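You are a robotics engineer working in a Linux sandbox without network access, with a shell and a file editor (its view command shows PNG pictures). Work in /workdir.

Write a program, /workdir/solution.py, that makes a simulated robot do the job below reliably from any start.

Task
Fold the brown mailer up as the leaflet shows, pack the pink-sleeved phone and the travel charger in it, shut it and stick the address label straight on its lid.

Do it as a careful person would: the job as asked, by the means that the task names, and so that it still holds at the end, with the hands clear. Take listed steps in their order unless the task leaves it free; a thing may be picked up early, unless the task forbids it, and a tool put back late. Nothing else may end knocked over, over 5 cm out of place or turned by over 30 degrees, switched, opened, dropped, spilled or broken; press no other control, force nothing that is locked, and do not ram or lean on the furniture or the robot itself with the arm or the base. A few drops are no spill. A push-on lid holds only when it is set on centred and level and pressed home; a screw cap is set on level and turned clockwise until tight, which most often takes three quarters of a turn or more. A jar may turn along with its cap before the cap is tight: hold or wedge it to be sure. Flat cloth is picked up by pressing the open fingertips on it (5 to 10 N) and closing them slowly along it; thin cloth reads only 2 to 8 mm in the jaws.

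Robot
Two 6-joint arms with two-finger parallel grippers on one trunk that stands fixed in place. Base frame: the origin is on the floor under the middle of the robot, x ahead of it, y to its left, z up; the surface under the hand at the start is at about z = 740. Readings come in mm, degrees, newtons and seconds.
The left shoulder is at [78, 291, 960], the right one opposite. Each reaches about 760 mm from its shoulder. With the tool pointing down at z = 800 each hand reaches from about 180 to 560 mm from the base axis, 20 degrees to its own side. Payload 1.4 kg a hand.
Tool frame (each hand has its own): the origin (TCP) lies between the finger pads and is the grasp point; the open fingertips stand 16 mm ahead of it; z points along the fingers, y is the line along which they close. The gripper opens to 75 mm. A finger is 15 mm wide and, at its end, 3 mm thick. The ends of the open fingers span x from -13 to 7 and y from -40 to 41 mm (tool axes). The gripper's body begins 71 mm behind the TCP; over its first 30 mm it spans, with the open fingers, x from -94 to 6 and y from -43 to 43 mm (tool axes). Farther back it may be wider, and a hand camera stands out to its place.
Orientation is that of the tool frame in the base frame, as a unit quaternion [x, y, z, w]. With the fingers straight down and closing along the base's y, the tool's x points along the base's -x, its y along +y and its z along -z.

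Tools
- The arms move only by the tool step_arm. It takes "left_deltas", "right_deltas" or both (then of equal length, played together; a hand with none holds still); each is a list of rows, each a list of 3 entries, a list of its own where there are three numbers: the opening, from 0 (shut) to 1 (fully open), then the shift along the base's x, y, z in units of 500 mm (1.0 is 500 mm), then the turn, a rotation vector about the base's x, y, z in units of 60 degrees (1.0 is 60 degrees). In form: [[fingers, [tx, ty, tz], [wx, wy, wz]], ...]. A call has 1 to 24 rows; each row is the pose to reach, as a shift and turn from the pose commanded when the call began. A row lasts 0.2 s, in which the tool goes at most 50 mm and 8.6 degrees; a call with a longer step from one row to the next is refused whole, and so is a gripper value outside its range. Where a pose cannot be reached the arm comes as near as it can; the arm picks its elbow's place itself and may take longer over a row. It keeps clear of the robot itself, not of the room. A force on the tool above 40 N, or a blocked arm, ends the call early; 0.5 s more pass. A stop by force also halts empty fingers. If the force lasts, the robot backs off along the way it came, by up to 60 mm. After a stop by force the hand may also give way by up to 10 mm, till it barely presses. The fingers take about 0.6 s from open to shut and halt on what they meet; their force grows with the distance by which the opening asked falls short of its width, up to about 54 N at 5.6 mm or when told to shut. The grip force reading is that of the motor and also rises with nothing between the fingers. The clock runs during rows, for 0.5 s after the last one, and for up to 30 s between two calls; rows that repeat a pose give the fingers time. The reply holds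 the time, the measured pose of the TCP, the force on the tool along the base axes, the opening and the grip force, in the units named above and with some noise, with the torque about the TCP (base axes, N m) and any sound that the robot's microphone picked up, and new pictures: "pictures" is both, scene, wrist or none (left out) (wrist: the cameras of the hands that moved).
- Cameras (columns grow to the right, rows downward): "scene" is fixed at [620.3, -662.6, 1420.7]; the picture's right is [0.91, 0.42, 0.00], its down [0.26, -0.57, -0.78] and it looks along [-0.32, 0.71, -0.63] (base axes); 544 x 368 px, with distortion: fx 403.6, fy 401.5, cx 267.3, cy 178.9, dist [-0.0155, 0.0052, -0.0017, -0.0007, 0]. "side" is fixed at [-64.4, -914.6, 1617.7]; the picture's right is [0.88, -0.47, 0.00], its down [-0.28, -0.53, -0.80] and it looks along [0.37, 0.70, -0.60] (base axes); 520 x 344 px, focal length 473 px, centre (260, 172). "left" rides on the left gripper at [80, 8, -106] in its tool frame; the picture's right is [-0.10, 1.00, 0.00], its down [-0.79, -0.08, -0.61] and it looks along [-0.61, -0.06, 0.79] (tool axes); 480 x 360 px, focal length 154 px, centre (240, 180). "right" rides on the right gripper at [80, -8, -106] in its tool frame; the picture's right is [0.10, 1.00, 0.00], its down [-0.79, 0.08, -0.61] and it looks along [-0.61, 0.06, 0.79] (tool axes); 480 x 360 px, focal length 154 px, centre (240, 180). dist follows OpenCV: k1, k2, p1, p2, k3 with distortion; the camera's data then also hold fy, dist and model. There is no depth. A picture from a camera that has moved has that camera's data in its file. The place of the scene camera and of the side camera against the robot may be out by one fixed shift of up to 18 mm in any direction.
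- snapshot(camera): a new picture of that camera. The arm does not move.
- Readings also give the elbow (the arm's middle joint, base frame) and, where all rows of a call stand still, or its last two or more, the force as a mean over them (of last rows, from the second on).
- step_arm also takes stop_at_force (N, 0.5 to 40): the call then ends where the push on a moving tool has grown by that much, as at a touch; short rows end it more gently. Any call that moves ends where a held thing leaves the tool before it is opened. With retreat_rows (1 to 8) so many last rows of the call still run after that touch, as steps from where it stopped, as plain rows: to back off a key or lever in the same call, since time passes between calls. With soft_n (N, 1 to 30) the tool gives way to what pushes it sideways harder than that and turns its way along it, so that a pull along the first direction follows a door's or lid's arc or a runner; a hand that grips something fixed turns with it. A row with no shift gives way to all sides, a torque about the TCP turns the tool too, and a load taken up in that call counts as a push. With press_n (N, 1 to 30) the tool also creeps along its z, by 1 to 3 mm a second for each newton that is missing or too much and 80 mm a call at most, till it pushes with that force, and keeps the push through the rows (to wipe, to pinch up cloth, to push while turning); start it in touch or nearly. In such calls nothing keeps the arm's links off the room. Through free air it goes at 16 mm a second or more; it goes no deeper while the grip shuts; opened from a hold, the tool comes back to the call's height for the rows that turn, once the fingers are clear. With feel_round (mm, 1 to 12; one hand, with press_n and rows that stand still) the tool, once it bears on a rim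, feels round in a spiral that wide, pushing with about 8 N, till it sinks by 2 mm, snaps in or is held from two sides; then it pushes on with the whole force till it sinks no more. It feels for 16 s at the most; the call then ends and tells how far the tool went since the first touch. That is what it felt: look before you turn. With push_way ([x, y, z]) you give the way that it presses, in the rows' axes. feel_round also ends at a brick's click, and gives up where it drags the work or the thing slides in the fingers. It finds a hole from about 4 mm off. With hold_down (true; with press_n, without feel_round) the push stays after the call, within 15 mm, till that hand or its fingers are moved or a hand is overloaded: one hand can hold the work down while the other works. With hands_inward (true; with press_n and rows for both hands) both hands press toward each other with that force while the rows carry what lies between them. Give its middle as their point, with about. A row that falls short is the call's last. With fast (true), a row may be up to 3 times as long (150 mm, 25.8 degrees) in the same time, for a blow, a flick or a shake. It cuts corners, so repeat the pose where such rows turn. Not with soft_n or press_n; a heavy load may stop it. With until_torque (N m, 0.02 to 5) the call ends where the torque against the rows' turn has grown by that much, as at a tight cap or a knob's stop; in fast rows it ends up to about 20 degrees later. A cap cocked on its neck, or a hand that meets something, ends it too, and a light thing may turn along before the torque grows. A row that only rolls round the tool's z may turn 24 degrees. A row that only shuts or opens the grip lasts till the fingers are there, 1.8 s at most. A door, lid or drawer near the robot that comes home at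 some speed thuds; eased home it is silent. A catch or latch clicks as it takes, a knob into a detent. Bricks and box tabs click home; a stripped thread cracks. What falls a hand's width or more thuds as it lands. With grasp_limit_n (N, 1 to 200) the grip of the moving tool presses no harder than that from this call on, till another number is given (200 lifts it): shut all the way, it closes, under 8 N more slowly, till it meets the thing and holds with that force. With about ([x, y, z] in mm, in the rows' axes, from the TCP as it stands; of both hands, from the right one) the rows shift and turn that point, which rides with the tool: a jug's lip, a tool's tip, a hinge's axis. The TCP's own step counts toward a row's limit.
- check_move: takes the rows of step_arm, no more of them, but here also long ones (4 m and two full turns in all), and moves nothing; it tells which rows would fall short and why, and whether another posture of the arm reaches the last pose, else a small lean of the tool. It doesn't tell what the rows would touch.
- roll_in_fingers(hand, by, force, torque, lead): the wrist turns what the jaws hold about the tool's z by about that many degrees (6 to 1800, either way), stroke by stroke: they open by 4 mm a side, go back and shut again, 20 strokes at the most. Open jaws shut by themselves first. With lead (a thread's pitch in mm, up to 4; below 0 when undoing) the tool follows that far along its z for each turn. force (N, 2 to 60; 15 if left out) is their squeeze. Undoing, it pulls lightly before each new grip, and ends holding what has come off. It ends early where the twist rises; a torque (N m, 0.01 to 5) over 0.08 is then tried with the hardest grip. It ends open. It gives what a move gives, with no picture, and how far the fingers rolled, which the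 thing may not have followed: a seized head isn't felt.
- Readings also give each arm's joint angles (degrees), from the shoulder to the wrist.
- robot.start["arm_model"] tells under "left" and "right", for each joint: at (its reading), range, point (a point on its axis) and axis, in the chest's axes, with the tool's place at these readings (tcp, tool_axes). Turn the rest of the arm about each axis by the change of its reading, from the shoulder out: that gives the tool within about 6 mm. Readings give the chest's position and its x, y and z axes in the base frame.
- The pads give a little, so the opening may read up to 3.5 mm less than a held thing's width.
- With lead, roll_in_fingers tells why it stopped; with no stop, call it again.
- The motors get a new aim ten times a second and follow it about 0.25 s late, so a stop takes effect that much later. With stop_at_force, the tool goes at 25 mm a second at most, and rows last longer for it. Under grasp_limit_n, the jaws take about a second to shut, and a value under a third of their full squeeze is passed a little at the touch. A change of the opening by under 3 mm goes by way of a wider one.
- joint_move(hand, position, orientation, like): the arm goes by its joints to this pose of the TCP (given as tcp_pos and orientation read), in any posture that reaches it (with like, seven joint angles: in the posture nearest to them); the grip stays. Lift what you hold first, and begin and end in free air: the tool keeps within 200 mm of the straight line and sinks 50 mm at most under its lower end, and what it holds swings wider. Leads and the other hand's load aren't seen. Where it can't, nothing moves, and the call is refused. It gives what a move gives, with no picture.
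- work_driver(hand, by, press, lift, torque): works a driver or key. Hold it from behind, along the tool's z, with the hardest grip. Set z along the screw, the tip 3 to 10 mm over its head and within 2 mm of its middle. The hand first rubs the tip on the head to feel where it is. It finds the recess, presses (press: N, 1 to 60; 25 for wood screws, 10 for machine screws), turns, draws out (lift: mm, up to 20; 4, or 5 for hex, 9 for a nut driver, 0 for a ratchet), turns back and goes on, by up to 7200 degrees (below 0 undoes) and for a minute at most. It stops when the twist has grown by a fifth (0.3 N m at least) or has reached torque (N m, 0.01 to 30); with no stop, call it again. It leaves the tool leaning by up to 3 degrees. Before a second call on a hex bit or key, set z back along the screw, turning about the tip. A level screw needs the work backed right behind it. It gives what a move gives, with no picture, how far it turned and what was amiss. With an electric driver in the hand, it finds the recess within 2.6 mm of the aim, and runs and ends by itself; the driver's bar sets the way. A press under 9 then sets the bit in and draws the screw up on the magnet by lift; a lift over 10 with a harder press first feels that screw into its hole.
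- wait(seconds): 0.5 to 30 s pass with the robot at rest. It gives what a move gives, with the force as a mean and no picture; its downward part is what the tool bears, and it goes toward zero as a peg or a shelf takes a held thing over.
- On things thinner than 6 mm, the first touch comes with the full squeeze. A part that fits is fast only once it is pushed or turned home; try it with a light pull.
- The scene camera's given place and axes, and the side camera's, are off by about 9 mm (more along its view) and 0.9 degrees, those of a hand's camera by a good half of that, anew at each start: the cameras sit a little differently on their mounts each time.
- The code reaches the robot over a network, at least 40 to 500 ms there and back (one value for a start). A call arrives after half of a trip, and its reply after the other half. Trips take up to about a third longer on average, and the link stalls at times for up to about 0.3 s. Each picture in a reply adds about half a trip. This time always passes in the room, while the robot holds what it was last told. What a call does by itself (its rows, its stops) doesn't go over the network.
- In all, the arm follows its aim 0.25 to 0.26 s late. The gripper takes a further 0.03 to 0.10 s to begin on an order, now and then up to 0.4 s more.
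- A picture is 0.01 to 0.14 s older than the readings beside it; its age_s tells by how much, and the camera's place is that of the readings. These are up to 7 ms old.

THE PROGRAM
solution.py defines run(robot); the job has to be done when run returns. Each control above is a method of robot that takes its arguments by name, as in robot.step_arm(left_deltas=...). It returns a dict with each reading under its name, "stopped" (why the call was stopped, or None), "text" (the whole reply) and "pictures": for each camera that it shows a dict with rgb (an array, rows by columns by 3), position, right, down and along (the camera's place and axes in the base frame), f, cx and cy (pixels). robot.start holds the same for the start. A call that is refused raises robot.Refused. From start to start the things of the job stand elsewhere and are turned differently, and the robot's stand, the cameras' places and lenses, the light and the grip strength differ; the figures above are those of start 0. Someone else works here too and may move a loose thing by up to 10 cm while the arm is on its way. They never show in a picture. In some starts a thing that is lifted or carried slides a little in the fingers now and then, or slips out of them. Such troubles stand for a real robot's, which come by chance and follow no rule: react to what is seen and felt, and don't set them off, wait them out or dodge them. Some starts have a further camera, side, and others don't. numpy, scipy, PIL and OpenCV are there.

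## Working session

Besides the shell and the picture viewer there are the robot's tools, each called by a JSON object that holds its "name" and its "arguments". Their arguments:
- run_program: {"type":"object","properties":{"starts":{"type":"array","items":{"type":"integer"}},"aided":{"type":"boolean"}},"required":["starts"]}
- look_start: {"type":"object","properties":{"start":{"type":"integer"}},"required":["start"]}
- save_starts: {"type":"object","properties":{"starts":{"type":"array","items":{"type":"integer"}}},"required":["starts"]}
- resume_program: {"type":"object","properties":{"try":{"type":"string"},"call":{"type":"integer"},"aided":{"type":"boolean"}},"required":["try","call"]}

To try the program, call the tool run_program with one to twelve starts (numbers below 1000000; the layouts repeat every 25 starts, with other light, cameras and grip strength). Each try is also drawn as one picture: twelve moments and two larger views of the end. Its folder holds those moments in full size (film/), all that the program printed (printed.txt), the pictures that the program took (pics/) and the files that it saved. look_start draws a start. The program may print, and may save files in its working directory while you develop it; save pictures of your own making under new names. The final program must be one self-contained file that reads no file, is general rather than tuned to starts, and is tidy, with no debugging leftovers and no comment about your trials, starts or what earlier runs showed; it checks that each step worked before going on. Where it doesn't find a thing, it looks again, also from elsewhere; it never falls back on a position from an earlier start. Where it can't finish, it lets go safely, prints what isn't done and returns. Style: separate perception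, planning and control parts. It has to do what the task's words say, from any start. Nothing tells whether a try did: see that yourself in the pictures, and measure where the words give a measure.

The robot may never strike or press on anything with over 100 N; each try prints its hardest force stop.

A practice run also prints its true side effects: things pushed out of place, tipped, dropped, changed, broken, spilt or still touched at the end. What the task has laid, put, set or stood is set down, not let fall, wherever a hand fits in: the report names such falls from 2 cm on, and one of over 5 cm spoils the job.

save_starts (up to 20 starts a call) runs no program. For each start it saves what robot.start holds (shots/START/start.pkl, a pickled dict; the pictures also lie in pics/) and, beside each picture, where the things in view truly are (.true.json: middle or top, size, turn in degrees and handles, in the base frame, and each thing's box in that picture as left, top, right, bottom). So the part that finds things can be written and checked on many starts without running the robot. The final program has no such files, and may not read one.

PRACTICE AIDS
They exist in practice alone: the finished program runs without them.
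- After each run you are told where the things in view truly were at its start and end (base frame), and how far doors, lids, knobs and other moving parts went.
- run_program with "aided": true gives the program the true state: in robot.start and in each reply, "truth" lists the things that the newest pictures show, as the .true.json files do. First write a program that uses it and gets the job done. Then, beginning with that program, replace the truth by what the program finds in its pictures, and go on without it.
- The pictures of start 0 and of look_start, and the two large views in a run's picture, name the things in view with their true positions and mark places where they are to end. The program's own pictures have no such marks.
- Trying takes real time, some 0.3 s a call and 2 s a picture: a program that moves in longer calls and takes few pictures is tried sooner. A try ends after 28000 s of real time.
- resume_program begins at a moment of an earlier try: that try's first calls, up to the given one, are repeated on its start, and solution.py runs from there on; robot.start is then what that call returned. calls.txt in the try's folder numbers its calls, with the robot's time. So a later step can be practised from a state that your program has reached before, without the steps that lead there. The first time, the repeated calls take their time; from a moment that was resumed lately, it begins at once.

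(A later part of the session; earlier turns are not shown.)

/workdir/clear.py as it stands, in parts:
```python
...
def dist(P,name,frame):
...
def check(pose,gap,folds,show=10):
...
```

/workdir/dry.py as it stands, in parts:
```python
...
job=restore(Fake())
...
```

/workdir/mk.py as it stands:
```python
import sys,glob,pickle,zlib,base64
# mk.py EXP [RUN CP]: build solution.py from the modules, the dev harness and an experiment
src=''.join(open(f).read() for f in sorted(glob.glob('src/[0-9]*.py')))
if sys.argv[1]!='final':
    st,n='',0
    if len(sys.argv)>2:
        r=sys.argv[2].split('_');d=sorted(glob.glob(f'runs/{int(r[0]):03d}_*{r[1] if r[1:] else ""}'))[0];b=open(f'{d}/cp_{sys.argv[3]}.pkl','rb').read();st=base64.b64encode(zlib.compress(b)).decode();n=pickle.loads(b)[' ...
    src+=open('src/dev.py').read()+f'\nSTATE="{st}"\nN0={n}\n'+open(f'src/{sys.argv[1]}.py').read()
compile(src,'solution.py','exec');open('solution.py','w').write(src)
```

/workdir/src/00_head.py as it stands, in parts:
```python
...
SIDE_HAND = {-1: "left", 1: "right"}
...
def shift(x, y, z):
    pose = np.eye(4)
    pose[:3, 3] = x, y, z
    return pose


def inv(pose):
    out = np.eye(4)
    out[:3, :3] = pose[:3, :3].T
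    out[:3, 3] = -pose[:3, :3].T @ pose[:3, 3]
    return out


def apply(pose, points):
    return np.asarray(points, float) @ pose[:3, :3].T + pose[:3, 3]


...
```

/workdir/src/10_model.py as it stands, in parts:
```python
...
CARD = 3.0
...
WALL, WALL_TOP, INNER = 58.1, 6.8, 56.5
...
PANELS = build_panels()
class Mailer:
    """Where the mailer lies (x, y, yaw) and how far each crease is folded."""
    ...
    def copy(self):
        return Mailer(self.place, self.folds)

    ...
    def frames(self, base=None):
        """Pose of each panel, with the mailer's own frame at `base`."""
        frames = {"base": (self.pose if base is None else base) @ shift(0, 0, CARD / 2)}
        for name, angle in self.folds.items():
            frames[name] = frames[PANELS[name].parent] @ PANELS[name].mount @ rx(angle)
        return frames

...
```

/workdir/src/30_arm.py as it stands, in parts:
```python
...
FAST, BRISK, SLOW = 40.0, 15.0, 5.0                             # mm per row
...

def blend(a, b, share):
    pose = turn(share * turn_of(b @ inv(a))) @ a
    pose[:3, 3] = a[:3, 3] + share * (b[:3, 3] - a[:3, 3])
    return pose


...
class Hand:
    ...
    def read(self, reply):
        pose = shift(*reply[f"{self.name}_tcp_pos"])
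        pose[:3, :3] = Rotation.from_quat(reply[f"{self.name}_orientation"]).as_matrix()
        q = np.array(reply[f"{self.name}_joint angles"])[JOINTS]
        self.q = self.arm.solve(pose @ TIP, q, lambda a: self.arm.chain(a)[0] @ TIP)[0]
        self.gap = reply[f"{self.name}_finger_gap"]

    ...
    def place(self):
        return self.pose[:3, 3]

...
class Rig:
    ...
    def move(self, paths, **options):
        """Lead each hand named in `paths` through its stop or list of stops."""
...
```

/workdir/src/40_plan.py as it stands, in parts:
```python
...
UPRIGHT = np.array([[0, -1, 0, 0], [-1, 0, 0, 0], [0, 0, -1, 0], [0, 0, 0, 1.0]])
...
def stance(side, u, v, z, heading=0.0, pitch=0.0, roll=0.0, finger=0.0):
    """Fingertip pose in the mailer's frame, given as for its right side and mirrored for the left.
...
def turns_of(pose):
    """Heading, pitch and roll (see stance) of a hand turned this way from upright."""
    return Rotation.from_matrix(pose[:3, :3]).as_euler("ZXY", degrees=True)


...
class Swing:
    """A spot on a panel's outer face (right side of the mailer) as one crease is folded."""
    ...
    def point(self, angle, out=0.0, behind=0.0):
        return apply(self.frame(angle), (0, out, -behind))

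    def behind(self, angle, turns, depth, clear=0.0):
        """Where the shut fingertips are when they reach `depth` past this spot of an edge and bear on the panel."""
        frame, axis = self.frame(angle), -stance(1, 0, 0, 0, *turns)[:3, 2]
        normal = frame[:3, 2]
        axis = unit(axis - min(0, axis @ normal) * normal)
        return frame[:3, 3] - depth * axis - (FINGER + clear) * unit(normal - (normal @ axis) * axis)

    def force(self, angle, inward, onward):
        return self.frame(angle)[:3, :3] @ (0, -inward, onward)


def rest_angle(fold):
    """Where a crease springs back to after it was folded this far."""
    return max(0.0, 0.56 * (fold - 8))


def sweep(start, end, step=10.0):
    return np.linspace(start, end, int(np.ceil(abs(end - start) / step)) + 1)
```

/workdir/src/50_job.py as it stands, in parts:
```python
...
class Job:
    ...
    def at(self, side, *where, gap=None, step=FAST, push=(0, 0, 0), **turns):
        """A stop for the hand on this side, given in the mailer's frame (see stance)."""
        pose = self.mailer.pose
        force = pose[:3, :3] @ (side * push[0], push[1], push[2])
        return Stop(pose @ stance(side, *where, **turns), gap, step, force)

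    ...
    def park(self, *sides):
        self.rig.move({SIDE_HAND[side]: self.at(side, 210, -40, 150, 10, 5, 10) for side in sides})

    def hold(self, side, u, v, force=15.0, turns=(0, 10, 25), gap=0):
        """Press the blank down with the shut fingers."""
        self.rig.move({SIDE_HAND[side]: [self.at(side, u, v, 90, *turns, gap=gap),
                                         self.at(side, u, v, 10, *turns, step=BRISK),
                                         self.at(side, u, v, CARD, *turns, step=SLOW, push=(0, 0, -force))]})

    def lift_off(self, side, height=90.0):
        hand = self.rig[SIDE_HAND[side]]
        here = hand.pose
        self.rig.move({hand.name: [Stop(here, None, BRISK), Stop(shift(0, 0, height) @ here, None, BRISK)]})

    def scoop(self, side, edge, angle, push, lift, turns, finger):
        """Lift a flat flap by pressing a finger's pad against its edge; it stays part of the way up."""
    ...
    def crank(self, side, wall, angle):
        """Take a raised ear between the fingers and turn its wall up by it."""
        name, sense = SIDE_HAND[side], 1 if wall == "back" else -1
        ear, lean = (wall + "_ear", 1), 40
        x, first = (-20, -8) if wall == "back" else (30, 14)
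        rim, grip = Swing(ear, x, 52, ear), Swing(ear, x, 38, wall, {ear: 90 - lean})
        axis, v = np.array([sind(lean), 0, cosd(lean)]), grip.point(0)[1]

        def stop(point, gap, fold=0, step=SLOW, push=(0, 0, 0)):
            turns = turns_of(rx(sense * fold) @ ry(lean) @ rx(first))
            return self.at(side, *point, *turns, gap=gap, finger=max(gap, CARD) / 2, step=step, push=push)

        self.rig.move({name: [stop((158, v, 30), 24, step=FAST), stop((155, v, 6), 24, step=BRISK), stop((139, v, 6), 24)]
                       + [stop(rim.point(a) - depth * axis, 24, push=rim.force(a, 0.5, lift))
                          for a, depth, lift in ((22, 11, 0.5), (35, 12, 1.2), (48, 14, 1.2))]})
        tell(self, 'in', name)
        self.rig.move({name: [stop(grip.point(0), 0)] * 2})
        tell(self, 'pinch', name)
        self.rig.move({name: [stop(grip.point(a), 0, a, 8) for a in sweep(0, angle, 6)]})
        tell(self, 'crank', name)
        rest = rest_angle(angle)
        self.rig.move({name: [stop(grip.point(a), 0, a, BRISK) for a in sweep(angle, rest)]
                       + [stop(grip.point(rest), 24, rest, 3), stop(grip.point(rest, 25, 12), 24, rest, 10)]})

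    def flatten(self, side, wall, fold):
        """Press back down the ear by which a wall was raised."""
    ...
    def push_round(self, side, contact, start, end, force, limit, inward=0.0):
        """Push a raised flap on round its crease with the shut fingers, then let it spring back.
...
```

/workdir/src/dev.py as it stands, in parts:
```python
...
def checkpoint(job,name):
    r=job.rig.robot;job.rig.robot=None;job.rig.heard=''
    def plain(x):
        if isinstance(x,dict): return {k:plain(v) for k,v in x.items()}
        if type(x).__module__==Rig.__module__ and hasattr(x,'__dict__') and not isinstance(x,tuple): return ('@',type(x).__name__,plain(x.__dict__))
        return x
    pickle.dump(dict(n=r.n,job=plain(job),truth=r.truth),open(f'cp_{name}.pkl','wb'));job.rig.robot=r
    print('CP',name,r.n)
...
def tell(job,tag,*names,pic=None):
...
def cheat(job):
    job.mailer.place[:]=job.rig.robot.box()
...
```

```bash
cd /workdir && cat > src/x14.py <<'E'
def experiment(job,r):
    G=job.rig;h='left'
    T=(0,10,55);S=Swing(('wing',1),-78,48,'back');c=lambda a:(S,14,T)
    p=S.behind(14,T,14,4)
    G.move({h:[job.at(-1,175,p[1]-30,p[2]+30,*T,gap=0),job.at(-1,155,p[1],p[2],*T,step=BRISK),job.at(-1,*p,*T,step=10)]});tell(job,'behind',h)
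    job.push_round(-1,c,14,80,2.2,3);tell(job,'rest',h,pic=h)
    job.lift_off(1);job.hold(1,150,20,28,(0,10,25));checkpoint(job,'c')
    job.push_round(-1,c,34,130,1.8,3);tell(job,'rest',h,pic=h)
    U=(0,-12,55);B=Swing('back',78,47,'back');p=B.behind(55,U,0)
    G.move({h:[job.at(-1,*S.behind(55,T,-10),*T,step=BRISK),job.at(-1,140,p[1]+15,p[2]+25,*U,step=BRISK),job.at(-1,*p,*U,step=10)]});tell(job,'behind',h)
    job.push_round(-1,lambda a:(B,0,U),60,156,4.5,16);tell(job,'rest',h,pic=h)
    G.move({h:[job.at(-1,150,95,90,*U,step=BRISK)]});job.park(-1);job.lift_off(1);tell(job,'rest',h,pic='left right');cheat(job);checkpoint(job,'back')
E
python3 mk.py x14 44 b && python3 dry.py
```

```text
resume 044_start2 89
['<module>:24', 'experiment:933', 'dmove:14', 'rows:572'] the left hand cannot reach [593. 122. 759.] [array([22.1, 40.3, 88.4, 36.7, 81.7, 19.2]), array([ 24. ,  38.1, 111.7,  14.7,  59.5, -58.5])]
```

{"name": "resume_program", "arguments": {"try": "044_start2", "call": 89, "aided": true}}

```text
start 2: the program ran to its end; ended at 197 s after 0 calls; force stops 0; side effects: post box is still touched; picture: runs/045_start2/film.png
truly, at the start (base frame, mm): brown mailer middle [395.0, -31.0, 741.0], turned -90.0 degrees; pink-sleeved phone middle [289.0, 353.0, 748.0], turned 93.0 degrees; brown mailer inside top [399.0, -31.0, 743.0], turned -90.0 degrees; travel charger middle [466.0, 368.0, 749.0], turned -29.0 degrees; address label middle [326.0, -352.0, 815.0], turned -87.0 degrees; brown mailer front wall middle [310.0, -31.0, 741.0], turned to 0.0 degrees (shut 90.0, open 0.0); brown mailer right front ear middle [311.0, -151.0, 741.0], turned to -0.0 degrees (shut 90.0, open 0.0); brown mailer right outer wall middle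 [396.0, -159.0, 741.0], turned to -0.0 degrees (shut 90.0, open 0.0); brown mailer right wall top middle [396.0, -191.0, 741.0], turned to 0.0 degrees (shut 90.0, open 0.0); brown mailer left front ear middle [311.0, 88.0, 741.0], turned to -0.0 degrees (shut 90.0, open 0.0); brown mailer right inner wall middle [396.0, -223.0, 741.0], turned to 0.0 degrees (shut 90.0, open 0.0); brown mailer back wall middle [481.0, -31.0, 741.0], turned to -0.0 degrees (shut 90.0, open 0.0); brown mailer left inner wall middle [395.0, 161.0, 741.0], turned to 0.0 degrees (shut 90.0, open 0.0); brown mailer right back ear middle [480.0, -151.0, 741.0], turned to 0.0 degrees (shut 90.0, open 0.0); brown mailer left wall top middle [395.0, 129.0, 741.0], turned to 0.0 degrees (shut 90.0, open 0.0); brown mailer left outer wall middle [395.0, 96.0, 741.0], turned to -0.0 degrees (shut 90.0, open 0.0)
truly, at the end (base frame, mm): brown mailer middle [398.0, -30.0, 741.0], turned -91.0 degrees; pink-sleeved phone middle [289.0, 353.0, 748.0], turned 93.0 degrees; brown mailer inside top [402.0, -30.0, 743.0], turned -91.0 degrees; travel charger middle [466.0, 368.0, 749.0], turned -29.0 degrees; address label middle [326.0, -352.0, 815.0], turned -87.0 degrees; brown mailer left back ear middle [482.0, 88.0, 753.0], turned to 10.1 degrees (shut 90.0, open 0.0); brown mailer right outer wall middle [396.0, -158.0, 742.0], turned to 0.2 degrees (shut 90.0, open 0.0); brown mailer front wall middle [339.0, -29.0, 770.0], turned to 85.1 degrees (shut 90.0, open 0.0); brown mailer left outer wall middle [400.0, 97.0, 742.0], turned to 0.0 degrees (shut 90.0, open 0.0); brown mailer left wall top middle [400.0, 130.0, 742.0], turned to 0.9 degrees (shut 90.0, open 0.0); brown mailer back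 wall middle [482.0, -32.0, 749.0], turned to 15.9 degrees (shut 90.0, open 0.0); brown mailer right front ear middle [329.0, -148.0, 768.0], turned to -17.9 degrees (shut 90.0, open 0.0); brown mailer right back ear middle [479.0, -151.0, 749.0], turned to 0.9 degrees (shut 90.0, open 0.0); brown mailer right wall top middle [395.0, -190.0, 742.0], turned to -0.0 degrees (shut 90.0, open 0.0); brown mailer left inner wall middle [401.0, 161.0, 742.0], turned to 0.0 degrees (shut 90.0, open 0.0); brown mailer left front ear middle [336.0, 90.0, 769.0], turned to -10.1 degrees (shut 90.0, open 0.0)
truly, parts that move: brown mailer front wall turns from 90 (shut) to 0 (open) degrees: 0 at the start, 0 to 85.2 on the way, 85.1 at the end; brown mailer right front ear turns from 90 (shut) to 0 (open) degrees: -0 at the start, -18 to -0 on the way, -17.9 at the end; brown mailer right outer wall turns from 90 (shut) to 0 (open) degrees: -0 at the start, -0 to 0.3 on the way, 0.2 at the end; brown mailer right wall top turns from 90 (shut) to 0 (open) degrees: 0 at the start, 0 to 0 on the way, -0 at the end; brown mailer left front ear turns from 90 (shut) to 0 (open) degrees: -0 at the start, -10.1 to -0 on the way, -10.1 at the end; brown mailer right inner wall turns from 90 (shut) to 0 (open) degrees: 0 at the start, 0 to 0 on the way, -0 at the end; brown mailer back wall turns from 90 (shut) to 0 (open) degrees: -0 at the start, -0 to 56.7 on the way, 15.9 at the end; brown mailer left inner wall turns from 90 (shut) to 0 (open) degrees: 0 at the start, 0 to 0 on the way, 0 at the end
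ack (most recent call last):
  File "solution.py", line 922, in run
    try: experiment(restore(spy) if STATE else Job(spy),spy)
         ~~~~~~~~~~^^^^^^^^^^^^^^^^^^^^^^^^^^^^^^^^^^^^^^^^^
  File "solution.py", line 933, in experiment
    G.move({h:[job.at(-1,175,p[1]-30,p[2]+30,*T,gap=0),job.at(-1,155,p[1],p[2],*T,step=BRISK),job.at(-1,*p,*T,step=10)]});tell(job,'behind',h)
    ~~~~~~^^^^^^^^^^^^^^^^^^^^^^^^^^^^^^^^^^^^^^^^^^^^^^^^^^^^^^^^^^^^^^^^^^^^^^^^^^^^^^^^^^^^^^^^^^^^^^^^^^^^^^^^^^^^^^^
  File "solution.py", line 605, in move
    plans = {name: self[name].rows([s] if isinstance(s, Stop) else s) for name, s in paths.items()}
                   ~~~~~~~~~~~~~~~^^^^^^^^^^^^^^^^^^^^^^^^^^^^^^^^^^^
  File "solution.py", line 572, in rows
    raise Trouble(f"the {self.name} hand cannot reach {np.round(stop.pose[:3, 3])}")
<run_path>.Trouble: the left hand cannot reach [593. 122. 759.]

calls 89 real 0
```

```bash
cd /workdir && cat >> src/50_job.py <<'E'

    def carry(self, side, place):
        """Take the raised front wall between the fingers and slide the mailer to a new place."""
        name, grip = SIDE_HAND[side], Swing("front", -45, WALL - 12, "front")
        fold = self.mailer.folds["front"]
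        u, v, z = grip.point(fold, 0, -CARD / 2)

        def stop(rise, gap, step):
            return self.at(side, u, v, z + rise, 90, 15, 0, gap=gap, step=step)

        self.rig.move({name: [stop(60, 30, FAST), stop(0, 30, BRISK)]})
        self.rig.move({name: [stop(0, 0, SLOW)] * 2})
        tell(self, 'pinch', name)
        start, stops = self.mailer.place.copy(), []
        for share in np.linspace(0, 1, 6)[1:]:
            self.mailer.place[:] = start + share * (np.array(place) - start)
            stops.append(stop(0, 0, 10))
        self.rig.move({name: stops})
        self.rig.move({name: [stop(0, 30, SLOW)] * 3 + [stop(50, 30, BRISK)]})
E
python3 - <<'E'
s=open('src/x14.py').read().split('\n')
pre='''    job.mailer.folds['front']=85;job.carry(1,(365,-31,-90));tell(job,'carried','right',pic='right');cheat(job)
    job.hold(1,50,10,25,(90,35,0))
    any(job.scoop(-1,Swing(('back_ear',1),-24,52,('back_ear',1)),36,7,1.3,lambda a:(0,5,8),22) for _ in range(3));tell(job,'rest',h)
    job.crank(-1,'back',60);job.flatten(-1,'back',24);tell(job,'flat',h,pic=h);cheat(job);checkpoint(job,'b')'''
open('src/x14.py','w').write('\n'.join(s[:2]+[pre]+s[2:]))
E
sed -i 's/x, first = (-20, -8)/x, first = (-20, -14)/' src/50_job.py; python3 mk.py x14 43 front && python3 dry.py
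```

```text
resume 043_start2 71
dry ok
```

{"name": "resume_program", "arguments": {"try": "043_start2", "call": 71, "aided": true}}

```text
start 2: the program ran to its end; ended at 289 s after 61 calls; force stops 0; side effects: none; picture: runs/046_start2/film.png
truly, at the start (base frame, mm): brown mailer middle [395.0, -31.0, 741.0], turned -90.0 degrees; pink-sleeved phone middle [289.0, 353.0, 748.0], turned 93.0 degrees; brown mailer inside top [399.0, -31.0, 743.0], turned -90.0 degrees; travel charger middle [466.0, 368.0, 749.0], turned -29.0 degrees; address label middle [326.0, -352.0, 815.0], turned -87.0 degrees; brown mailer front wall middle [310.0, -31.0, 741.0], turned to 0.0 degrees (shut 90.0, open 0.0); brown mailer right front ear middle [311.0, -151.0, 741.0], turned to -0.0 degrees (shut 90.0, open 0.0); brown mailer right outer wall middle [396.0, -159.0, 741.0], turned to -0.0 degrees (shut 90.0, open 0.0); brown mailer right wall top middle [396.0, -191.0, 741.0], turned to 0.0 degrees (shut 90.0, open 0.0); brown mailer left front ear middle [311.0, 88.0, 741.0], turned to -0.0 degrees (shut 90.0, open 0.0); brown mailer right inner wall middle [396.0, -223.0, 741.0], turned to 0.0 degrees (shut 90.0, open 0.0); brown mailer back wall middle [481.0, -31.0, 741.0], turned to -0.0 degrees (shut 90.0, open 0.0); brown mailer left inner wall middle [395.0, 161.0, 741.0], turned to 0.0 degrees (shut 90.0, open 0.0); brown mailer right back ear middle [480.0, -151.0, 741.0], turned to 0.0 degrees (shut 90.0, open 0.0); brown mailer left wall top middle [395.0, 129.0, 741.0], turned to 0.0 degrees (shut 90.0, open 0.0); brown mailer left outer wall middle [395.0, 96.0, 741.0], turned to -0.0 degrees (shut 90.0, open 0.0)
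truly, at the end (base frame, mm): brown mailer middle [365.0, -34.0, 742.0], turned -90.0 degrees; pink-sleeved phone middle [289.0, 353.0, 748.0], turned 93.0 degrees; brown mailer inside top [369.0, -34.0, 743.0], turned -90.0 degrees; travel charger middle [466.0, 368.0, 749.0], turned -29.0 degrees; address label middle [326.0, -352.0, 815.0], turned -87.0 degrees; brown mailer right lid wing middle [432.0, -143.0, 855.0], turned to 0.7 degrees (shut 90.0, open 0.0); brown mailer right back ear middle [428.0, -154.0, 769.0], turned to -9.8 degrees (shut 90.0, open 0.0); brown mailer right wall top middle [366.0, -194.0, 742.0], turned to 1.3 degrees (shut 90.0, open 0.0); brown mailer right inner wall middle [366.0, -226.0, 742.0], turned to -0.0 degrees (shut 90.0, open 0.0); brown mailer right outer wall middle [365.0, -162.0, 742.0], turned to -0.0 degrees (shut 90.0, open 0.0); brown mailer right front ear middle [299.0, -153.0, 768.0], turned to -17.8 degrees (shut 90.0, open 0.0); brown mailer left lid wing middle [431.0, 74.0, 855.0], turned to -0.8 degrees (shut 90.0, open 0.0); brown mailer lid middle [431.0, -34.0, 854.0], turned to -0.4 degrees (shut 90.0, open 0.0); brown mailer left front ear middle [302.0, 85.0, 769.0], turned to -10.0 degrees (shut 90.0, open 0.0); brown mailer left inner wall middle [364.0, 157.0, 743.0], turned to 1.1 degrees (shut 90.0, open 0.0); label feeder middle [369.0, -350.0, 777.0], turned -87.0 degrees
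truly, parts that move: brown mailer front wall turns from 90 (shut) to 0 (open) degrees: 0 at the start, 0 to 89 on the way, 85.1 at the end; brown mailer right front ear turns from 90 (shut) to 0 (open) degrees: -0 at the start, -18 to -0 on the way, -17.8 at the end; brown mailer right outer wall turns from 90 (shut) to 0 (open) degrees: -0 at the start, -0.2 to 2.3 on the way, -0 at the end; brown mailer right wall top turns from 90 (shut) to 0 (open) degrees: 0 at the start, 0 to 1.7 on the way, 1.3 at the end; brown mailer left front ear turns from 90 (shut) to 0 (open) degrees: -0 at the start, -10.1 to -0 on the way, -10 at the end; brown mailer right inner wall turns from 90 (shut) to 0 (open) degrees: 0 at the start, 0 to 0 on the way, -0 at the end; brown mailer back wall turns from 90 (shut) to 0 (open) degrees: -0 at the start, -0 to 146.7 on the way, 85.2 at the end; brown mailer left inner wall turns from 90 (shut) to 0 (open) degrees: 0 at the start, 0 to 1.1 on the way, 1.1 at the end
 0.2] g0 | 366,-34,744 -90 t1 llw=5
round 70/70 ff 1.8 lag 1 l[-124.8 110.5 119.6] e[-0.3 0.8 -0.6] F[0.2 -1.4 0.8] g0 | 366,-35,746 -90 t3 row=2 rwt=2 llw=10 lid=4
round 88/88 ff 1.8 lag -1 l[-124.5 67.5 128.8] e[-0.6 -0.6 -0.9] F[0.2 -1.5 0.2] g0 | 366,-35,746 -90 t2 llw=13 lid=6
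round 108/106 ff 1.8 lag -4 l[-123.5 22.4 124.3] e[0. -4. -1.9] F[-0.8 -1.8 0.4] g0 | 366,-34,742 -90 t0 row=-0 llw=11
round 121/120 ff 1.7 lag -3 l[-122.9 -5. 113.5] e[0.4 -2.1 -1.9] F[-1.2 -1.6 0.3] g0 | 366,-34,743 -90 t1 low=-3
round 132/130 ff 1.7 lag -5 l[-123.7 -25.7 101. ] e[-0.7 -3.6 -2.8] F[-0.1 -0.8 -0.5] g0 | lwt=2 lbe=6
rest l[-124.5 128.3 110.1] e[0.3 0.4 -1.1] F[-0.4 -0.4 0.1] g0 | 366,-34,742 -90 t0 rfe=-18 lbe=9 llw=2 lid=1
behind l[-86.5 91. 37.2] e[-7.8 2.8 -0.1] F[2.6 -1.1 -1.5] g0 | bw=60 low=-0
round 75/78 ff 4.5 lag 3 l[-82.5 75.5 49.5] e[-4.5 3.9 3.2] F[1.8 -2.3 -1. ] g0 | 366,-35,745 -90 t2 row=2 bw=72 lbe=12 llw=-3 lid=-1
round 100/93 ff 4.8 lag -6 l[-77.9 53.6 46.8] e[0.1 -5.9 -1.9] F[-0.1 -2. 0.1] g0 | 366,-34,742 -90 t0 row=-0 bw=99 llw=-1
round 114/112 ff 4.0 lag -1 l[-77.1 42.6 47.3] e[0.9 -1.4 0.2] F[-0.2 -2.9 -1.1] g0 | 366,-34,743 -90 t1 bw=114 low=-4
round 128/126 ff 3.8 lag -2 l[-77.8 32.9 39.8] e[0.2 -0.4 -3. ] F[-0.6 -3. -1.5] g0 | 366,-34,742 -90 t0 bw=127 low=-1 lbe=2
round 137/140 ff 3.6 lag 2 l[-78.2 27.9 35.8] e[-0.2 3.8 -0.1] F[-0. -2.6 -2.3] g0 | 365,-34,742 -90 t0 bw=135 lbe=-0
round 138/149 ff 3.9 lag 8 l[-76.9 27.3 34.5] e[1.1 8.2 4.1] F[-0.4 -3.5 -4. ] g0 | 365,-34,741 -90 t0 bw=137 rbe=-3 lbe=-2
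round 140/150 ff 4.9 lag 7 l[-76.8 26. 34.1] e[1.2 7.4 4.3] F[-0.1 -3.5 -4.8] g0 | lbe=-4
round 142/152 ff 6.2 lag 8 l[-76.9 25.2 32.9] e[1.1 7.6 4.5] F[-0. -4. -6.2] g0 | bw=139 rbe=-6 lbe=-6
round 142/154 ff 7.7 lag 9 l[-76.8 24.6 32.7] e[1.2 7.9 5.7] F[0.3 -4.4 -8.1] g0 | 365,-35,741 -90 t0 rbe=-9 lbe=-9
round 144/154 ff 10.0 lag 7 l[-76.2 23.4 32. ] e[1.8 6.7 5. ] F[-0.3 -5.6 -10.1] g0 | bw=143 rbe=-12 lbe=-14
round 147/156 ff 12.5 lag 7 l[-76.4 21.1 30.6] e[1.6 5.3 5. ] F[-0.3 -6.2 -12.6] g0 | bw=145 rbe=-18 lbe=-20
round 149/156 ff 15.4 lag 5 l[-76.5 19.6 29.9] e[1.5 3.8 4.3] F[ 0.2 -6.8 -15.3] g0 | bw=147 rbe=-23 lbe=-24
round 149/156 ff 16.0 lag 6 l[-76.4 19.4 30.1] e[1.6 3.6 4.4] F[ 0.2 -6.9 -15.8] g0 | 
rest l[-77.8 76.6 47. ] e[0.5 -0.4 2.7] F[0.5 0.6 -0.5] g0 | 365,-34,742 -90 t0 rfe=-18 bw=85 rbe=-10 lbe=-3
rest l[-211.3 -42.7 150.4] e[-1.3 -2.7 0.4] F[0.2 0.2 -0. ] g0 | rfe=-18 lfe=-10 rbe=-10
CP back 132
calls 132 real 138
```

```bash
cd /workdir; ls runs/046_start2/film runs/046_start2/pics | head -40; python3 - <<'E'
import cv2,glob,numpy as np
f=sorted(glob.glob('/workdir/runs/046_start2/pics/*.png'))[-2:]
ims=[cv2.imread(x)[::-1,::-1] for x in f]
g=sorted(glob.glob('/workdir/runs/046_start2/film/*.png'))[-1];i=cv2.imread(g);print(i.shape)
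ims.append(cv2.resize(i,(int(i.shape[1]*360/i.shape[0]),360)))
cv2.imwrite('/workdir/v/a.png',np.hstack(ims))
E
```

```text
runs/046_start2/film:
00_145s.png
01_153s.png
02_164s.png
03_174s.png
04_185s.png
05_197s.png
06_222s.png
07_237s.png
08_254s.png
09_268s.png
10_284s.png
11_289s.png

runs/046_start2/pics:
102_right.json
102_right.png
123_left.json
123_left.png
132_left.json
132_left.png
145_left.json
145_left.png
162_left.json
162_left.png
167_left.json
167_left.png
168_right.json
168_right.png
(400, 640, 3)
```

View /workdir/v/a.png

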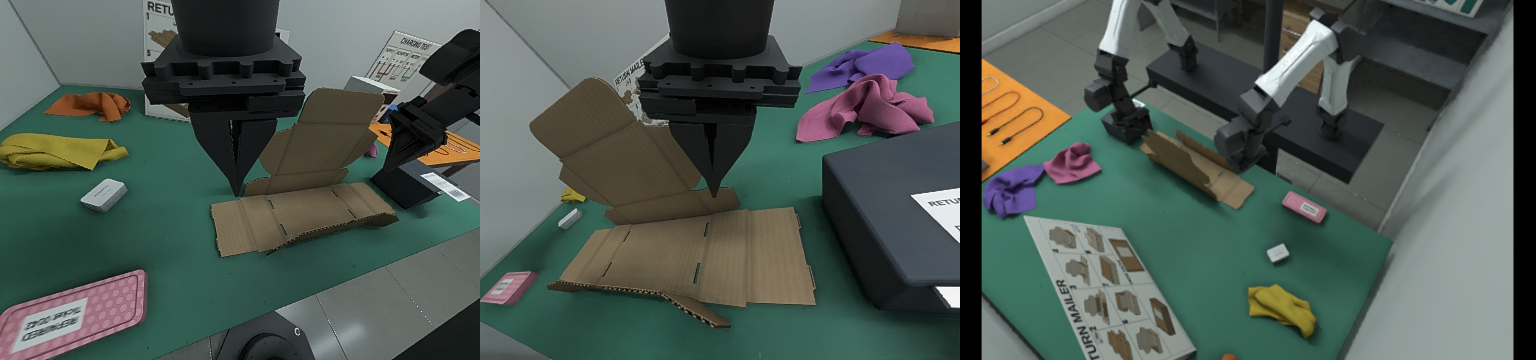

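```bash
cd /workdir && cat > /tmp/a.py <<'E'
exec(open('clear.py').read())
F={'front':85,'back':85}
for wall,sg,T,D in (('front',1,(90,25,0),22),('back',-1,(90,30,-35),20)):
  ear=(wall+'_ear',1);S=Swing(ear,sg*48,37,ear,F)
  if wall=='back': F={**F,('front_ear',1):88}
  for a in (-25,0,45,90,130,165):
    p=S.behind(a,T,D);print(wall,a,p,check(stance(1,*p,*T),0,{**F,ear:a},12))
E
python3 /tmp/a.py
```

```text
front -25 [117.1 -81.3  28.5] f-1/front_ear+1:0 tip-1/front_ear+1:3 f+1/front_ear+1:3 tip+1/front_ear+1:6
front 0 [122.6 -66.2  29.2] f-1/front_ear+1:0 tip-1/front_ear+1:1 f+1/front_ear+1:3 tip+1/front_ear+1:5 f-1/front:10 f+1/front:11
front 45 [119.2 -42.4  30.4] f+1/front_ear+1:0 f-1/front_ear+1:0 tip+1/front_ear+1:0 tip-1/front_ear+1:0
front 90 [100.3 -23.8  30.5] f+1/front_ear+1:0 f-1/front_ear+1:0 tip+1/front_ear+1:0 tip-1/front_ear+1:0
front 130 [ 72.  -23.2  31.1] f+1/front_ear+1:0 f-1/front_ear+1:0 tip+1/front_ear+1:0 tip-1/front_ear+1:0
front 165 [ 52.1 -41.9  30.7] tip+1/front_ear+1:0 f+1/front_ear+1:0 tip-1/front_ear+1:3 f-1/front_ear+1:4 f+1/front:9
back -25 [118.8  91.9  36.4] body/lid:0 body/tuck:0 body/wing+1:0 f+1/back_ear+1:0 f+1/wing+1:0 f-1/lid:0 f-1/wing+1:0 f+1/lid:1 f-1/back_ear+1:3 motor/wing+1:7 tip+1/back_ear+1:8 tip-1/back_ear+1:11
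back 0 [124.9  76.9  36.9] body/lid:0 body/wing+1:0 f+1/back_ear+1:0 f-1/wing+1:0 f+1/wing+1:0 f-1/back_ear+1:3 body/tuck:3 f-1/lid:4 tip+1/back_ear+1:7 tip-1/back_ear+1:10
back 45 [117.   49.6  37.5] f+1/back_ear+1:0 f-1/back_ear+1:0 tip+1/back_ear+1:0 tip-1/back_ear+1:0
back 90 [100.3  36.4  37. ] f+1/back_ear+1:0 f-1/back_ear+1:0 tip+1/back_ear+1:0 tip-1/back_ear+1:0
back 130 [79.3 32.2 32.8] f-1/back_ear+1:0 tip+1/back_ear+1:0 tip-1/back_ear+1:0 f+1/back_ear+1:0 body/front_ear+1:8 f+1/front_ear+1:8
back 165 [54.1 42.5 32. ] tip-1/back_ear+1:1 tip+1/back_ear+1:3 f-1/back_ear+1:7 f+1/back_ear+1:9
```

```bash
cd /workdir && cat >> clear.py <<'E'
_G={}
def cloud(gap):
    if gap not in _G:
        g=grip(gap);_G[gap]={k:(v if 'tip' in k else v[::5] if k[0]=='f' else v[::11]) for k,v in g.items()}
    return _G[gap]
def margin(pose,gap,folds,names,feeder=None,skip_tip=False):
    F=Mailer((0,0,0),folds).frames(np.eye(4));C=cloud(gap)
    P=apply(pose,np.vstack([v for k,v in C.items() if not(skip_tip and 'tip' in k)]));out={n:dist(P,n,F[n]) for n in names}
    out['table']=apply(pose,np.vstack([C['body'],C['cam'],C['motor']]))[:,2].min()
    if feeder: out['feeder']=np.maximum(feeder-P[:,0],P[:,2]-76).min()
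    k=min(out,key=out.get);return out[k],k
E
cat > /tmp/a.py <<'E'
exec(open('clear.py').read())
F={'front':85,'back':85,('front_ear',1):88};ear=('back_ear',1);S=Swing(ear,-45,42,ear,F)
R=[]
for h in (-30,-15,0,20,45,70):
 for pi in (15,25,35,45):
  for ro in (-30,-15,0,15,30,40,50):
    T=(h,pi,ro);m=[]
    for a in (-15,165):
        p=S.behind(a,T,18,3 if a<0 else 0);m.append(margin(stance(1,*p,*T),0,{**F,ear:a},['lid',('wing',1),'tuck','back',('front_ear',1),'front'],250))
    R.append((min(m[0][0],m[1][0]+4),T,m))
for k in (0,1):
  for r in sorted(R,key=lambda r:-r[2][k][0])[:8]: print(r[1],[(round(a),b) for a,b in r[2]])
  print()
for r in sorted(R,key=lambda r:-r[0])[:12]: print(r[1],[(round(a),b) for a,b in r[2]])
E
python3 /tmp/a.py
```

```text
(-15, 45, 50) [(17, ('wing', 1)), (0, ('wing', 1))]
(-15, 35, 50) [(16, ('wing', 1)), (0, 'lid')]
(70, 15, 40) [(16, 'feeder'), (0, 'lid')]
(0, 15, 50) [(15, 'feeder'), (0, 'lid')]
(45, 15, 40) [(15, ('wing', 1)), (0, 'lid')]
(-15, 25, 50) [(15, 'feeder'), (0, 'lid')]
(-30, 25, 50) [(14, ('wing', 1)), (0, ('wing', 1))]
(-30, 45, 50) [(14, ('wing', 1)), (0, ('front_ear', 1))]

(70, 45, -30) [(-6, 'feeder'), (13, 'back')]
(70, 35, -30) [(0, 'lid'), (12, 'back')]
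(45, 45, -30) [(0, 'lid'), (9, 'back')]
(-30, 45, 30) [(0, ('wing', 1)), (9, 'lid')]
(70, 25, -30) [(0, 'lid'), (6, 'lid')]
(-30, 45, 40) [(2, ('wing', 1)), (4, ('front_ear', 1))]
(70, 45, -15) [(-14, 'feeder'), (3, 'lid')]
(45, 45, -15) [(0, 'lid'), (1, 'lid')]

(-30, 45, 50) [(14, ('wing', 1)), (0, ('front_ear', 1))]
(-30, 25, 50) [(14, ('wing', 1)), (0, ('wing', 1))]
(-30, 35, 40) [(4, ('wing', 1)), (0, ('wing', 1))]
(-30, 35, 50) [(13, ('wing', 1)), (0, ('wing', 1))]
(-15, 15, 40) [(6, ('wing', 1)), (0, 'lid')]
(-15, 15, 50) [(11, 'feeder'), (0, 'lid')]
(-15, 25, 40) [(5, ('wing', 1)), (0, 'lid')]
(-15, 25, 50) [(15, 'feeder'), (0, 'lid')]
(-15, 35, 40) [(5, ('wing', 1)), (0, 'lid')]
(-15, 35, 50) [(16, ('wing', 1)), (0, 'lid')]
(-15, 45, 40) [(6, ('wing', 1)), (0, ('wing', 1))]
(-15, 45, 50) [(17, ('wing', 1)), (0, ('wing', 1))]
```

```bash
cd /workdir && cat >> clear.py <<'E'
def pushed(pose,gap,folds,crease,names,hi=178,lo=-40):
    "largest fold angle at which the gripper touches the named panels, and the touching point (panel frame, gripper frame)"
    P0=np.vstack([v for k,v in grip(gap).items() if k[0] in 'tf']+[cloud(gap)['body']]);P=apply(pose,P0)
    for a in np.arange(hi,lo,-2.):
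        F=Mailer((0,0,0),{**folds,crease:a}).frames(np.eye(4))
        for n in names:
            L=apply(inv(F[n]),P);near=np.abs(L[:,2])<2
            hull=cv2.convexHull(PANELS[n].outline[:,:2].astype(np.float32))[:,0]
            for p,q in zip(hull,np.roll(hull,-1,0)):
                e=q-p;near&=(e[0]*(L[:,1]-p[1])-e[1]*(L[:,0]-p[0]))>=0
            if near.any(): return '%d@%s%s'%(a,L[near].mean(0)[:2].round(),P0[near].mean(0).round())
E
cat > /tmp/a.py <<'E'
exec(open('clear.py').read())
F={'front':85,'back':85,('front_ear',1):88};ear=('back_ear',1);S=Swing(ear,-42,42,ear,F)
A,B=np.array((0,15,50)),np.array((70,35,-30))
for a in (-15,10,30,50,70,90,110,130,150,165):
    s=np.clip((a-15)/95,0,1);T=turns_of(blend(stance(1,0,0,0,*A),stance(1,0,0,0,*B),s)@inv(UPRIGHT))
    p=S.behind(a,T,16);P=stance(1,*p,*T)
    print(a,T,p,margin(P,0,{**F,ear:a},['lid',('wing',1),'tuck','back',('front_ear',1),'front'],250),pushed(P,0,F,ear,[ear]))
F={'front':85,'back':85};ear=('front_ear',1);S=Swing(ear,46,39,ear,F);T=(90,25,0)
for a in (-15,30,60,90,120,150,165):
    p=S.behind(a,T,20);P=stance(1,*p,*T)
    print(a,T,p,margin(P,0,{**F,ear:a},['lid',('wing',1),'tuck','back',('back_ear',1),'front'],250),pushed(P,0,F,ear,[ear]))
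E
python3 /tmp/a.py
```

```text
-15 [-0. 15. 50.] [123.   79.   33.1] (np.float64(13.603963334660307), 'feeder') -14@[-43.  44.][  4.  -0. -18.]
10 [-0. 15. 50.] [125.1  60.9  33.8] (np.float64(11.452996428435654), 'feeder') 12@[-43.  38.][  4.   5. -14.]
30 [ 7.  23.2 41.1] [123.7  48.9  33.5] (np.float64(7.4624640164543985), ('wing', 1)) 32@[-34.  34.][ 4.  3. -4.]
50 [19.3 32.1 26.7] [119.1  38.7  33.3] (np.float64(0.0), ('wing', 1)) 50@[-30.  35.][ 4.  3. -1.]
70 [35.1 37.7  8.8] [110.9  31.1  33.4] (np.float64(0.0), ('wing', 1)) 72@[-46.  28.][-15.   4.  -9.]
90 [ 53.   38.7 -11. ] [100.3  27.3  33.8] (np.float64(2.6778964790950224), ('wing', 1)) 100@[-48.  34.][-18.   4. -10.]
110 [ 70.  35. -30.] [89.2 27.6 34. ] (np.float64(8.158418466960114), ('front_ear', 1)) 118@[-45.  40.][-17.   2. -10.]
130 [ 70.  35. -30.] [76.8 29.1 31.9] (np.float64(11.09510266585523), ('front_ear', 1)) 132@[-37.  39.][-11.   0.  -4.]
150 [ 70.  35. -30.] [63.1 34.2 29.7] (np.float64(13.667115272343011), 'front') 152@[-32.  41.][-7. -3.  0.]
165 [ 70.  35. -30.] [53.2 42.  29.1] (np.float64(11.705197672858247), 'back') 166@[-32.  47.][-7. -3.  0.]
-15 (90, 25, 0) [122.9 -75.9  28.5] (np.float64(13.40324276778515), 'front') -12@[45. 40.][  3.  -6. -20.]
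30 (90, 25, 0) [124.2 -48.3  30.1] (np.float64(13.989332805019645), 'front') 56@[54. 23.][-25.  -5. -18.]
60 (90, 25, 0) [116.1 -33.   30.6] (np.float64(21.972210567455292), 'front') 82@[53. 29.][-25.   0. -18.]
90 (90, 25, 0) [100.3 -21.7  30.7] (np.float64(26.051153019520456), 'feeder') 104@[47. 36.][-20.   4. -13.]
120 (90, 25, 0) [ 78.5 -19.7  31.1] (np.float64(29.02959890294185), 'front') 128@[40. 45.][-15.   4.  -8.]
150 (90, 25, 0) [ 57.9 -31.3  31. ] (np.float64(19.53397158139143), 'front') 152@[35. 50.][-9.  4. -5.]
165 (90, 25, 0) [ 50.9 -41.5  30.5] (np.float64(9.961243258587059), 'front') 166@[39. 52.][-10.   4.  -8.]
```

```bash
cd /workdir && cat > /tmp/a.py <<'E'
exec(open('clear.py').read())
F={'front':85,'back':85,('front_ear',1):88};ear=('back_ear',1);S=Swing(ear,-42,42,ear,F)
for f in (lambda a:(-30,45,np.interp(a,(60,120),(48,25))),lambda a:(np.interp(a,(60,130),(-15,-40)),40,np.interp(a,(60,120),(48,25))),):
  for a in (-15,30,60,90,110,130,150,165):
    T=np.array(f(a));p=S.behind(a,T,16);P=stance(1,*p,*T);m=margin(P,0,{**F,ear:a},['lid',('wing',1),'tuck','back',('front_ear',1),'front',('outer',1)],250)
    print(a,T,p,round(m[0]),m[1],pushed(P,0,F,ear,[ear]),apply(P,(83,0,-135)))
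E
python3 /tmp/a.py
```

```text
-15 [-30.  45.  48.] [129.4  87.3  37.8] 13 ('wing', 1) -10@[-44.  42.][  4.   0. -20.] [155. -69.  43.]
30 [-30.  45.  48.] [128.7  55.2  38.2] 25 ('wing', 1) 36@[-44.  43.][  4.   6. -20.] [ 154.3 -101.1   43.4]
60 [-30.  45.  48.] [114.2  39.   38.8] 25 back 64@[-42.  43.][  4.   5. -18.] [ 139.8 -117.3   44. ]
90 [-30.   45.   36.5] [100.3  31.3  37.7] 16 ('front_ear', 1) 90@[-33.  33.][ 4.  3. -2.] [ 102.1 -126.1   55.7]
110 [-30.   45.   28.8] [90.  30.2 36.4] 13 ('front_ear', 1) 108@[-32.  32.][ 2.  3. -1.] [  75.2 -125.6   61.3]
130 [-30.  45.  25.] [79.5 32.5 34.7] 10 ('front_ear', 1) 128@[-35.  30.][-4.  3.  0.] [  56.3 -121.8   62.5]
150 [-30.  45.  25.] [68.7 37.7 31.8] 12 ('front_ear', 1) 150@[-35.  31.][-7.  3.  0.] [  45.5 -116.6   59.7]
165 [-30.  45.  25.] [60.  43.9 29.4] 7 lid 166@[-33.  37.][-7.  3.  0.] [  36.8 -110.4   57.2]
-15 [-15.  40.  48.] [126.7  85.3  36.1] 18 ('wing', 1) -10@[-46.  41.][  4.   4. -20.] [192.1 -58.2  52. ]
30 [-15.  40.  48.] [124.9  53.2  37.1] 19 ('wing', 1) 34@[-43.  42.][  4.   5. -18.] [190.4 -90.3  52.9]
60 [-15.  40.  48.] [113.5  38.2  37.8] 16 ('wing', 1) 62@[-33.  29.][4. 3. 0.] [ 178.9 -105.2   53.6]
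90 [-25.7  40.   36.5] [100.3  30.5  36.6] 14 ('wing', 1) 90@[-31.  32.][4. 3. 0.] [ 114.8 -124.5   66.4]
110 [-32.9  40.   28.8] [89.8 29.5 35.6] 14 ('front_ear', 1) 108@[-32.  33.][ 3.  3. -2.] [  68.7 -123.1   72.8]
130 [-40.  40.  25.] [79.3 32.2 34.4] 12 ('front_ear', 1) 128@[-31.  32.][1. 3. 0.] [  31.6 -113.4   74.8]
150 [-40.  40.  25.] [69.  37.9 32. ] 9 ('wing', 1) 150@[-35.  30.][-7.  3.  0.] [  21.3 -107.8   72.4]
165 [-40.  40.  25.] [61.4 44.3 29.8] 2 ('wing', 1) 166@[-33.  34.][-7.  3.  0.] [  13.6 -101.4   70.2]
```

```bash
cd /workdir && cat >> src/50_job.py <<'E'

    def fold_ear(self, side, wall, angle=165):
        """Push an ear round with the shut fingers, so far that it springs back to a right angle."""
        ear, folds = (wall + "_ear", 1), {wall: self.mailer.folds[wall]}
        start = self.mailer.folds[ear[0], side]
        edge, depth = (Swing(ear, 46, 39, ear, folds), 20) if wall == "front" else (Swing(ear, -42, 42, ear, folds), 18)

        def stop(fold, push=0.0, step=10, depth=depth, clear=0.0):
            turns = (90, 25, 0) if wall == "front" else (-30, 45, np.interp(fold, (60, 120), (48, 25)))
            return self.at(side, *edge.behind(fold, turns, depth, clear), *turns, gap=0, step=step,
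                           push=edge.force(fold, 0, push))

        name = SIDE_HAND[side]
        self.rig.move({name: [stop(start - 10, 0, FAST, -50, 3), stop(start - 10, 0, BRISK, clear=3)]})
        tell(self, 'behind', name)
        for lo, hi in ((start, 45), (45, 110), (110, angle)):
            self.rig.move({name: [stop(a, 1.4) for a in sweep(lo, hi)]})
            tell(self, 'ear%d' % hi, name)
        rest = rest_angle(angle)
        self.rig.move({name: [stop(a, 0, BRISK) for a in sweep(angle, rest - 10, 15)] + [stop(rest - 10, 0, FAST, -60)]})
E
cat > src/x15.py <<'E'
def experiment(job,r):
    G=job.rig;job.mailer.folds.update({'front':85,'back':85,('front_ear',1):-18,('front_ear',-1):-10,('back_ear',1):-10,('back_ear',-1):-3})
    for s in (-1,1):
        h=SIDE_HAND[s]
        job.hold(-s,140,0,18,(90,30,0))
        for w in ('front','back'): job.fold_ear(s,w);tell(job,'rest',h,pic=h)
        job.park(s);job.lift_off(-s);cheat(job);checkpoint(job,'e%d'%s)
E
python3 mk.py x15 46 back && python3 dry.py
```

```text
resume 046_start2 132
    right 9 q [ 24.2   0.  171.9 -50.   92.4  36.2] margin 3.1 2 step 15.0
    right 8 q [  5.2   9.1 111.7  55.7  79.6  -4.4] margin 9.8 2 step 21.0
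dry ok
```

```bash
cd /workdir && python3 - <<'E'
s=open('src/50_job.py').read()
s=s.replace("""for a in sweep(angle, rest - 10, 15)] + [stop(rest - 10, 0, FAST, -60)]})""","""for a in sweep(angle, rest - 10, 15)] + [raised(stop(rest - 10, 0, FAST), 45)]})""")
open('src/50_job.py','w').write(s)
s=open('src/30_arm.py').read()
s=s.replace("""def blend(a, b""","""def raised(stop, height):
    return stop._replace(pose=shift(0, 0, height) @ stop.pose)


def blend(a, b""")
open('src/30_arm.py','w').write(s)
E
python3 mk.py x15 46 back && python3 dry.py -v | cut -c1-90 | sed -n '8,16p;22,32p'
```

```text
resume 046_start2 132
    left 7 q [ 29.   31.9 152.5 -66.8  91.8  37.2] margin 21.2 3 step 2.0
    left 8 q [ 44.7  25.1 139.2 -33.1 119.5  50.4] margin 20.7 3 step 7.0
    left 7 q [ 47.6  31.5 127.9 -22.5 125.6  54.7] margin 35.8 2 step 7.0
    left 9 q [ 36.1  14.5 148.8 -41.7 104.9  40.8] margin 24.6 2 step 11.0
    left 8 q [ 19.1  11.1 109.2  53.7  83.5   8. ] margin 28.7 2 step 14.0
    right 11 q [ 13.8  14.5 118.5  38.7  60.3 -73.9] margin 44.1 5 step 4.0
    left 34 q [ 26.9  35.5 125.4  16.9  70.1 -60.8] margin 37.4 3 step 7.0
    right 8 q [ 27.6  11.3 143.   14.2  67.9 -59.2] margin 32.0 2 step 8.0
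    right 9 q [ 22.5  18.2 131.3  18.1  65.8 -65.2] margin 33.8 2 step 2.0
    right 8 q [ 32.1  21.2 150.2 -43.3 107.2  42.6] margin 16.4 2 step 6.0
    right 7 q [ 37.1  26.5 140.7 -34.3 115.4  47.5] margin 24.8 2 step 6.0
    right 9 q [ 20.8  10.5 156.5 -45.9  89.2  33.9] margin 17.0 2 step 10.0
    right 8 q [  5.2   9.1 111.7  55.7  79.6  -4.4] margin 22.2 2 step 17.0
    left 11 q [ 26.6  17.2 114.9  32.8  65.8 -61.3] margin 50.3 2 step 4.0
dry ok
```

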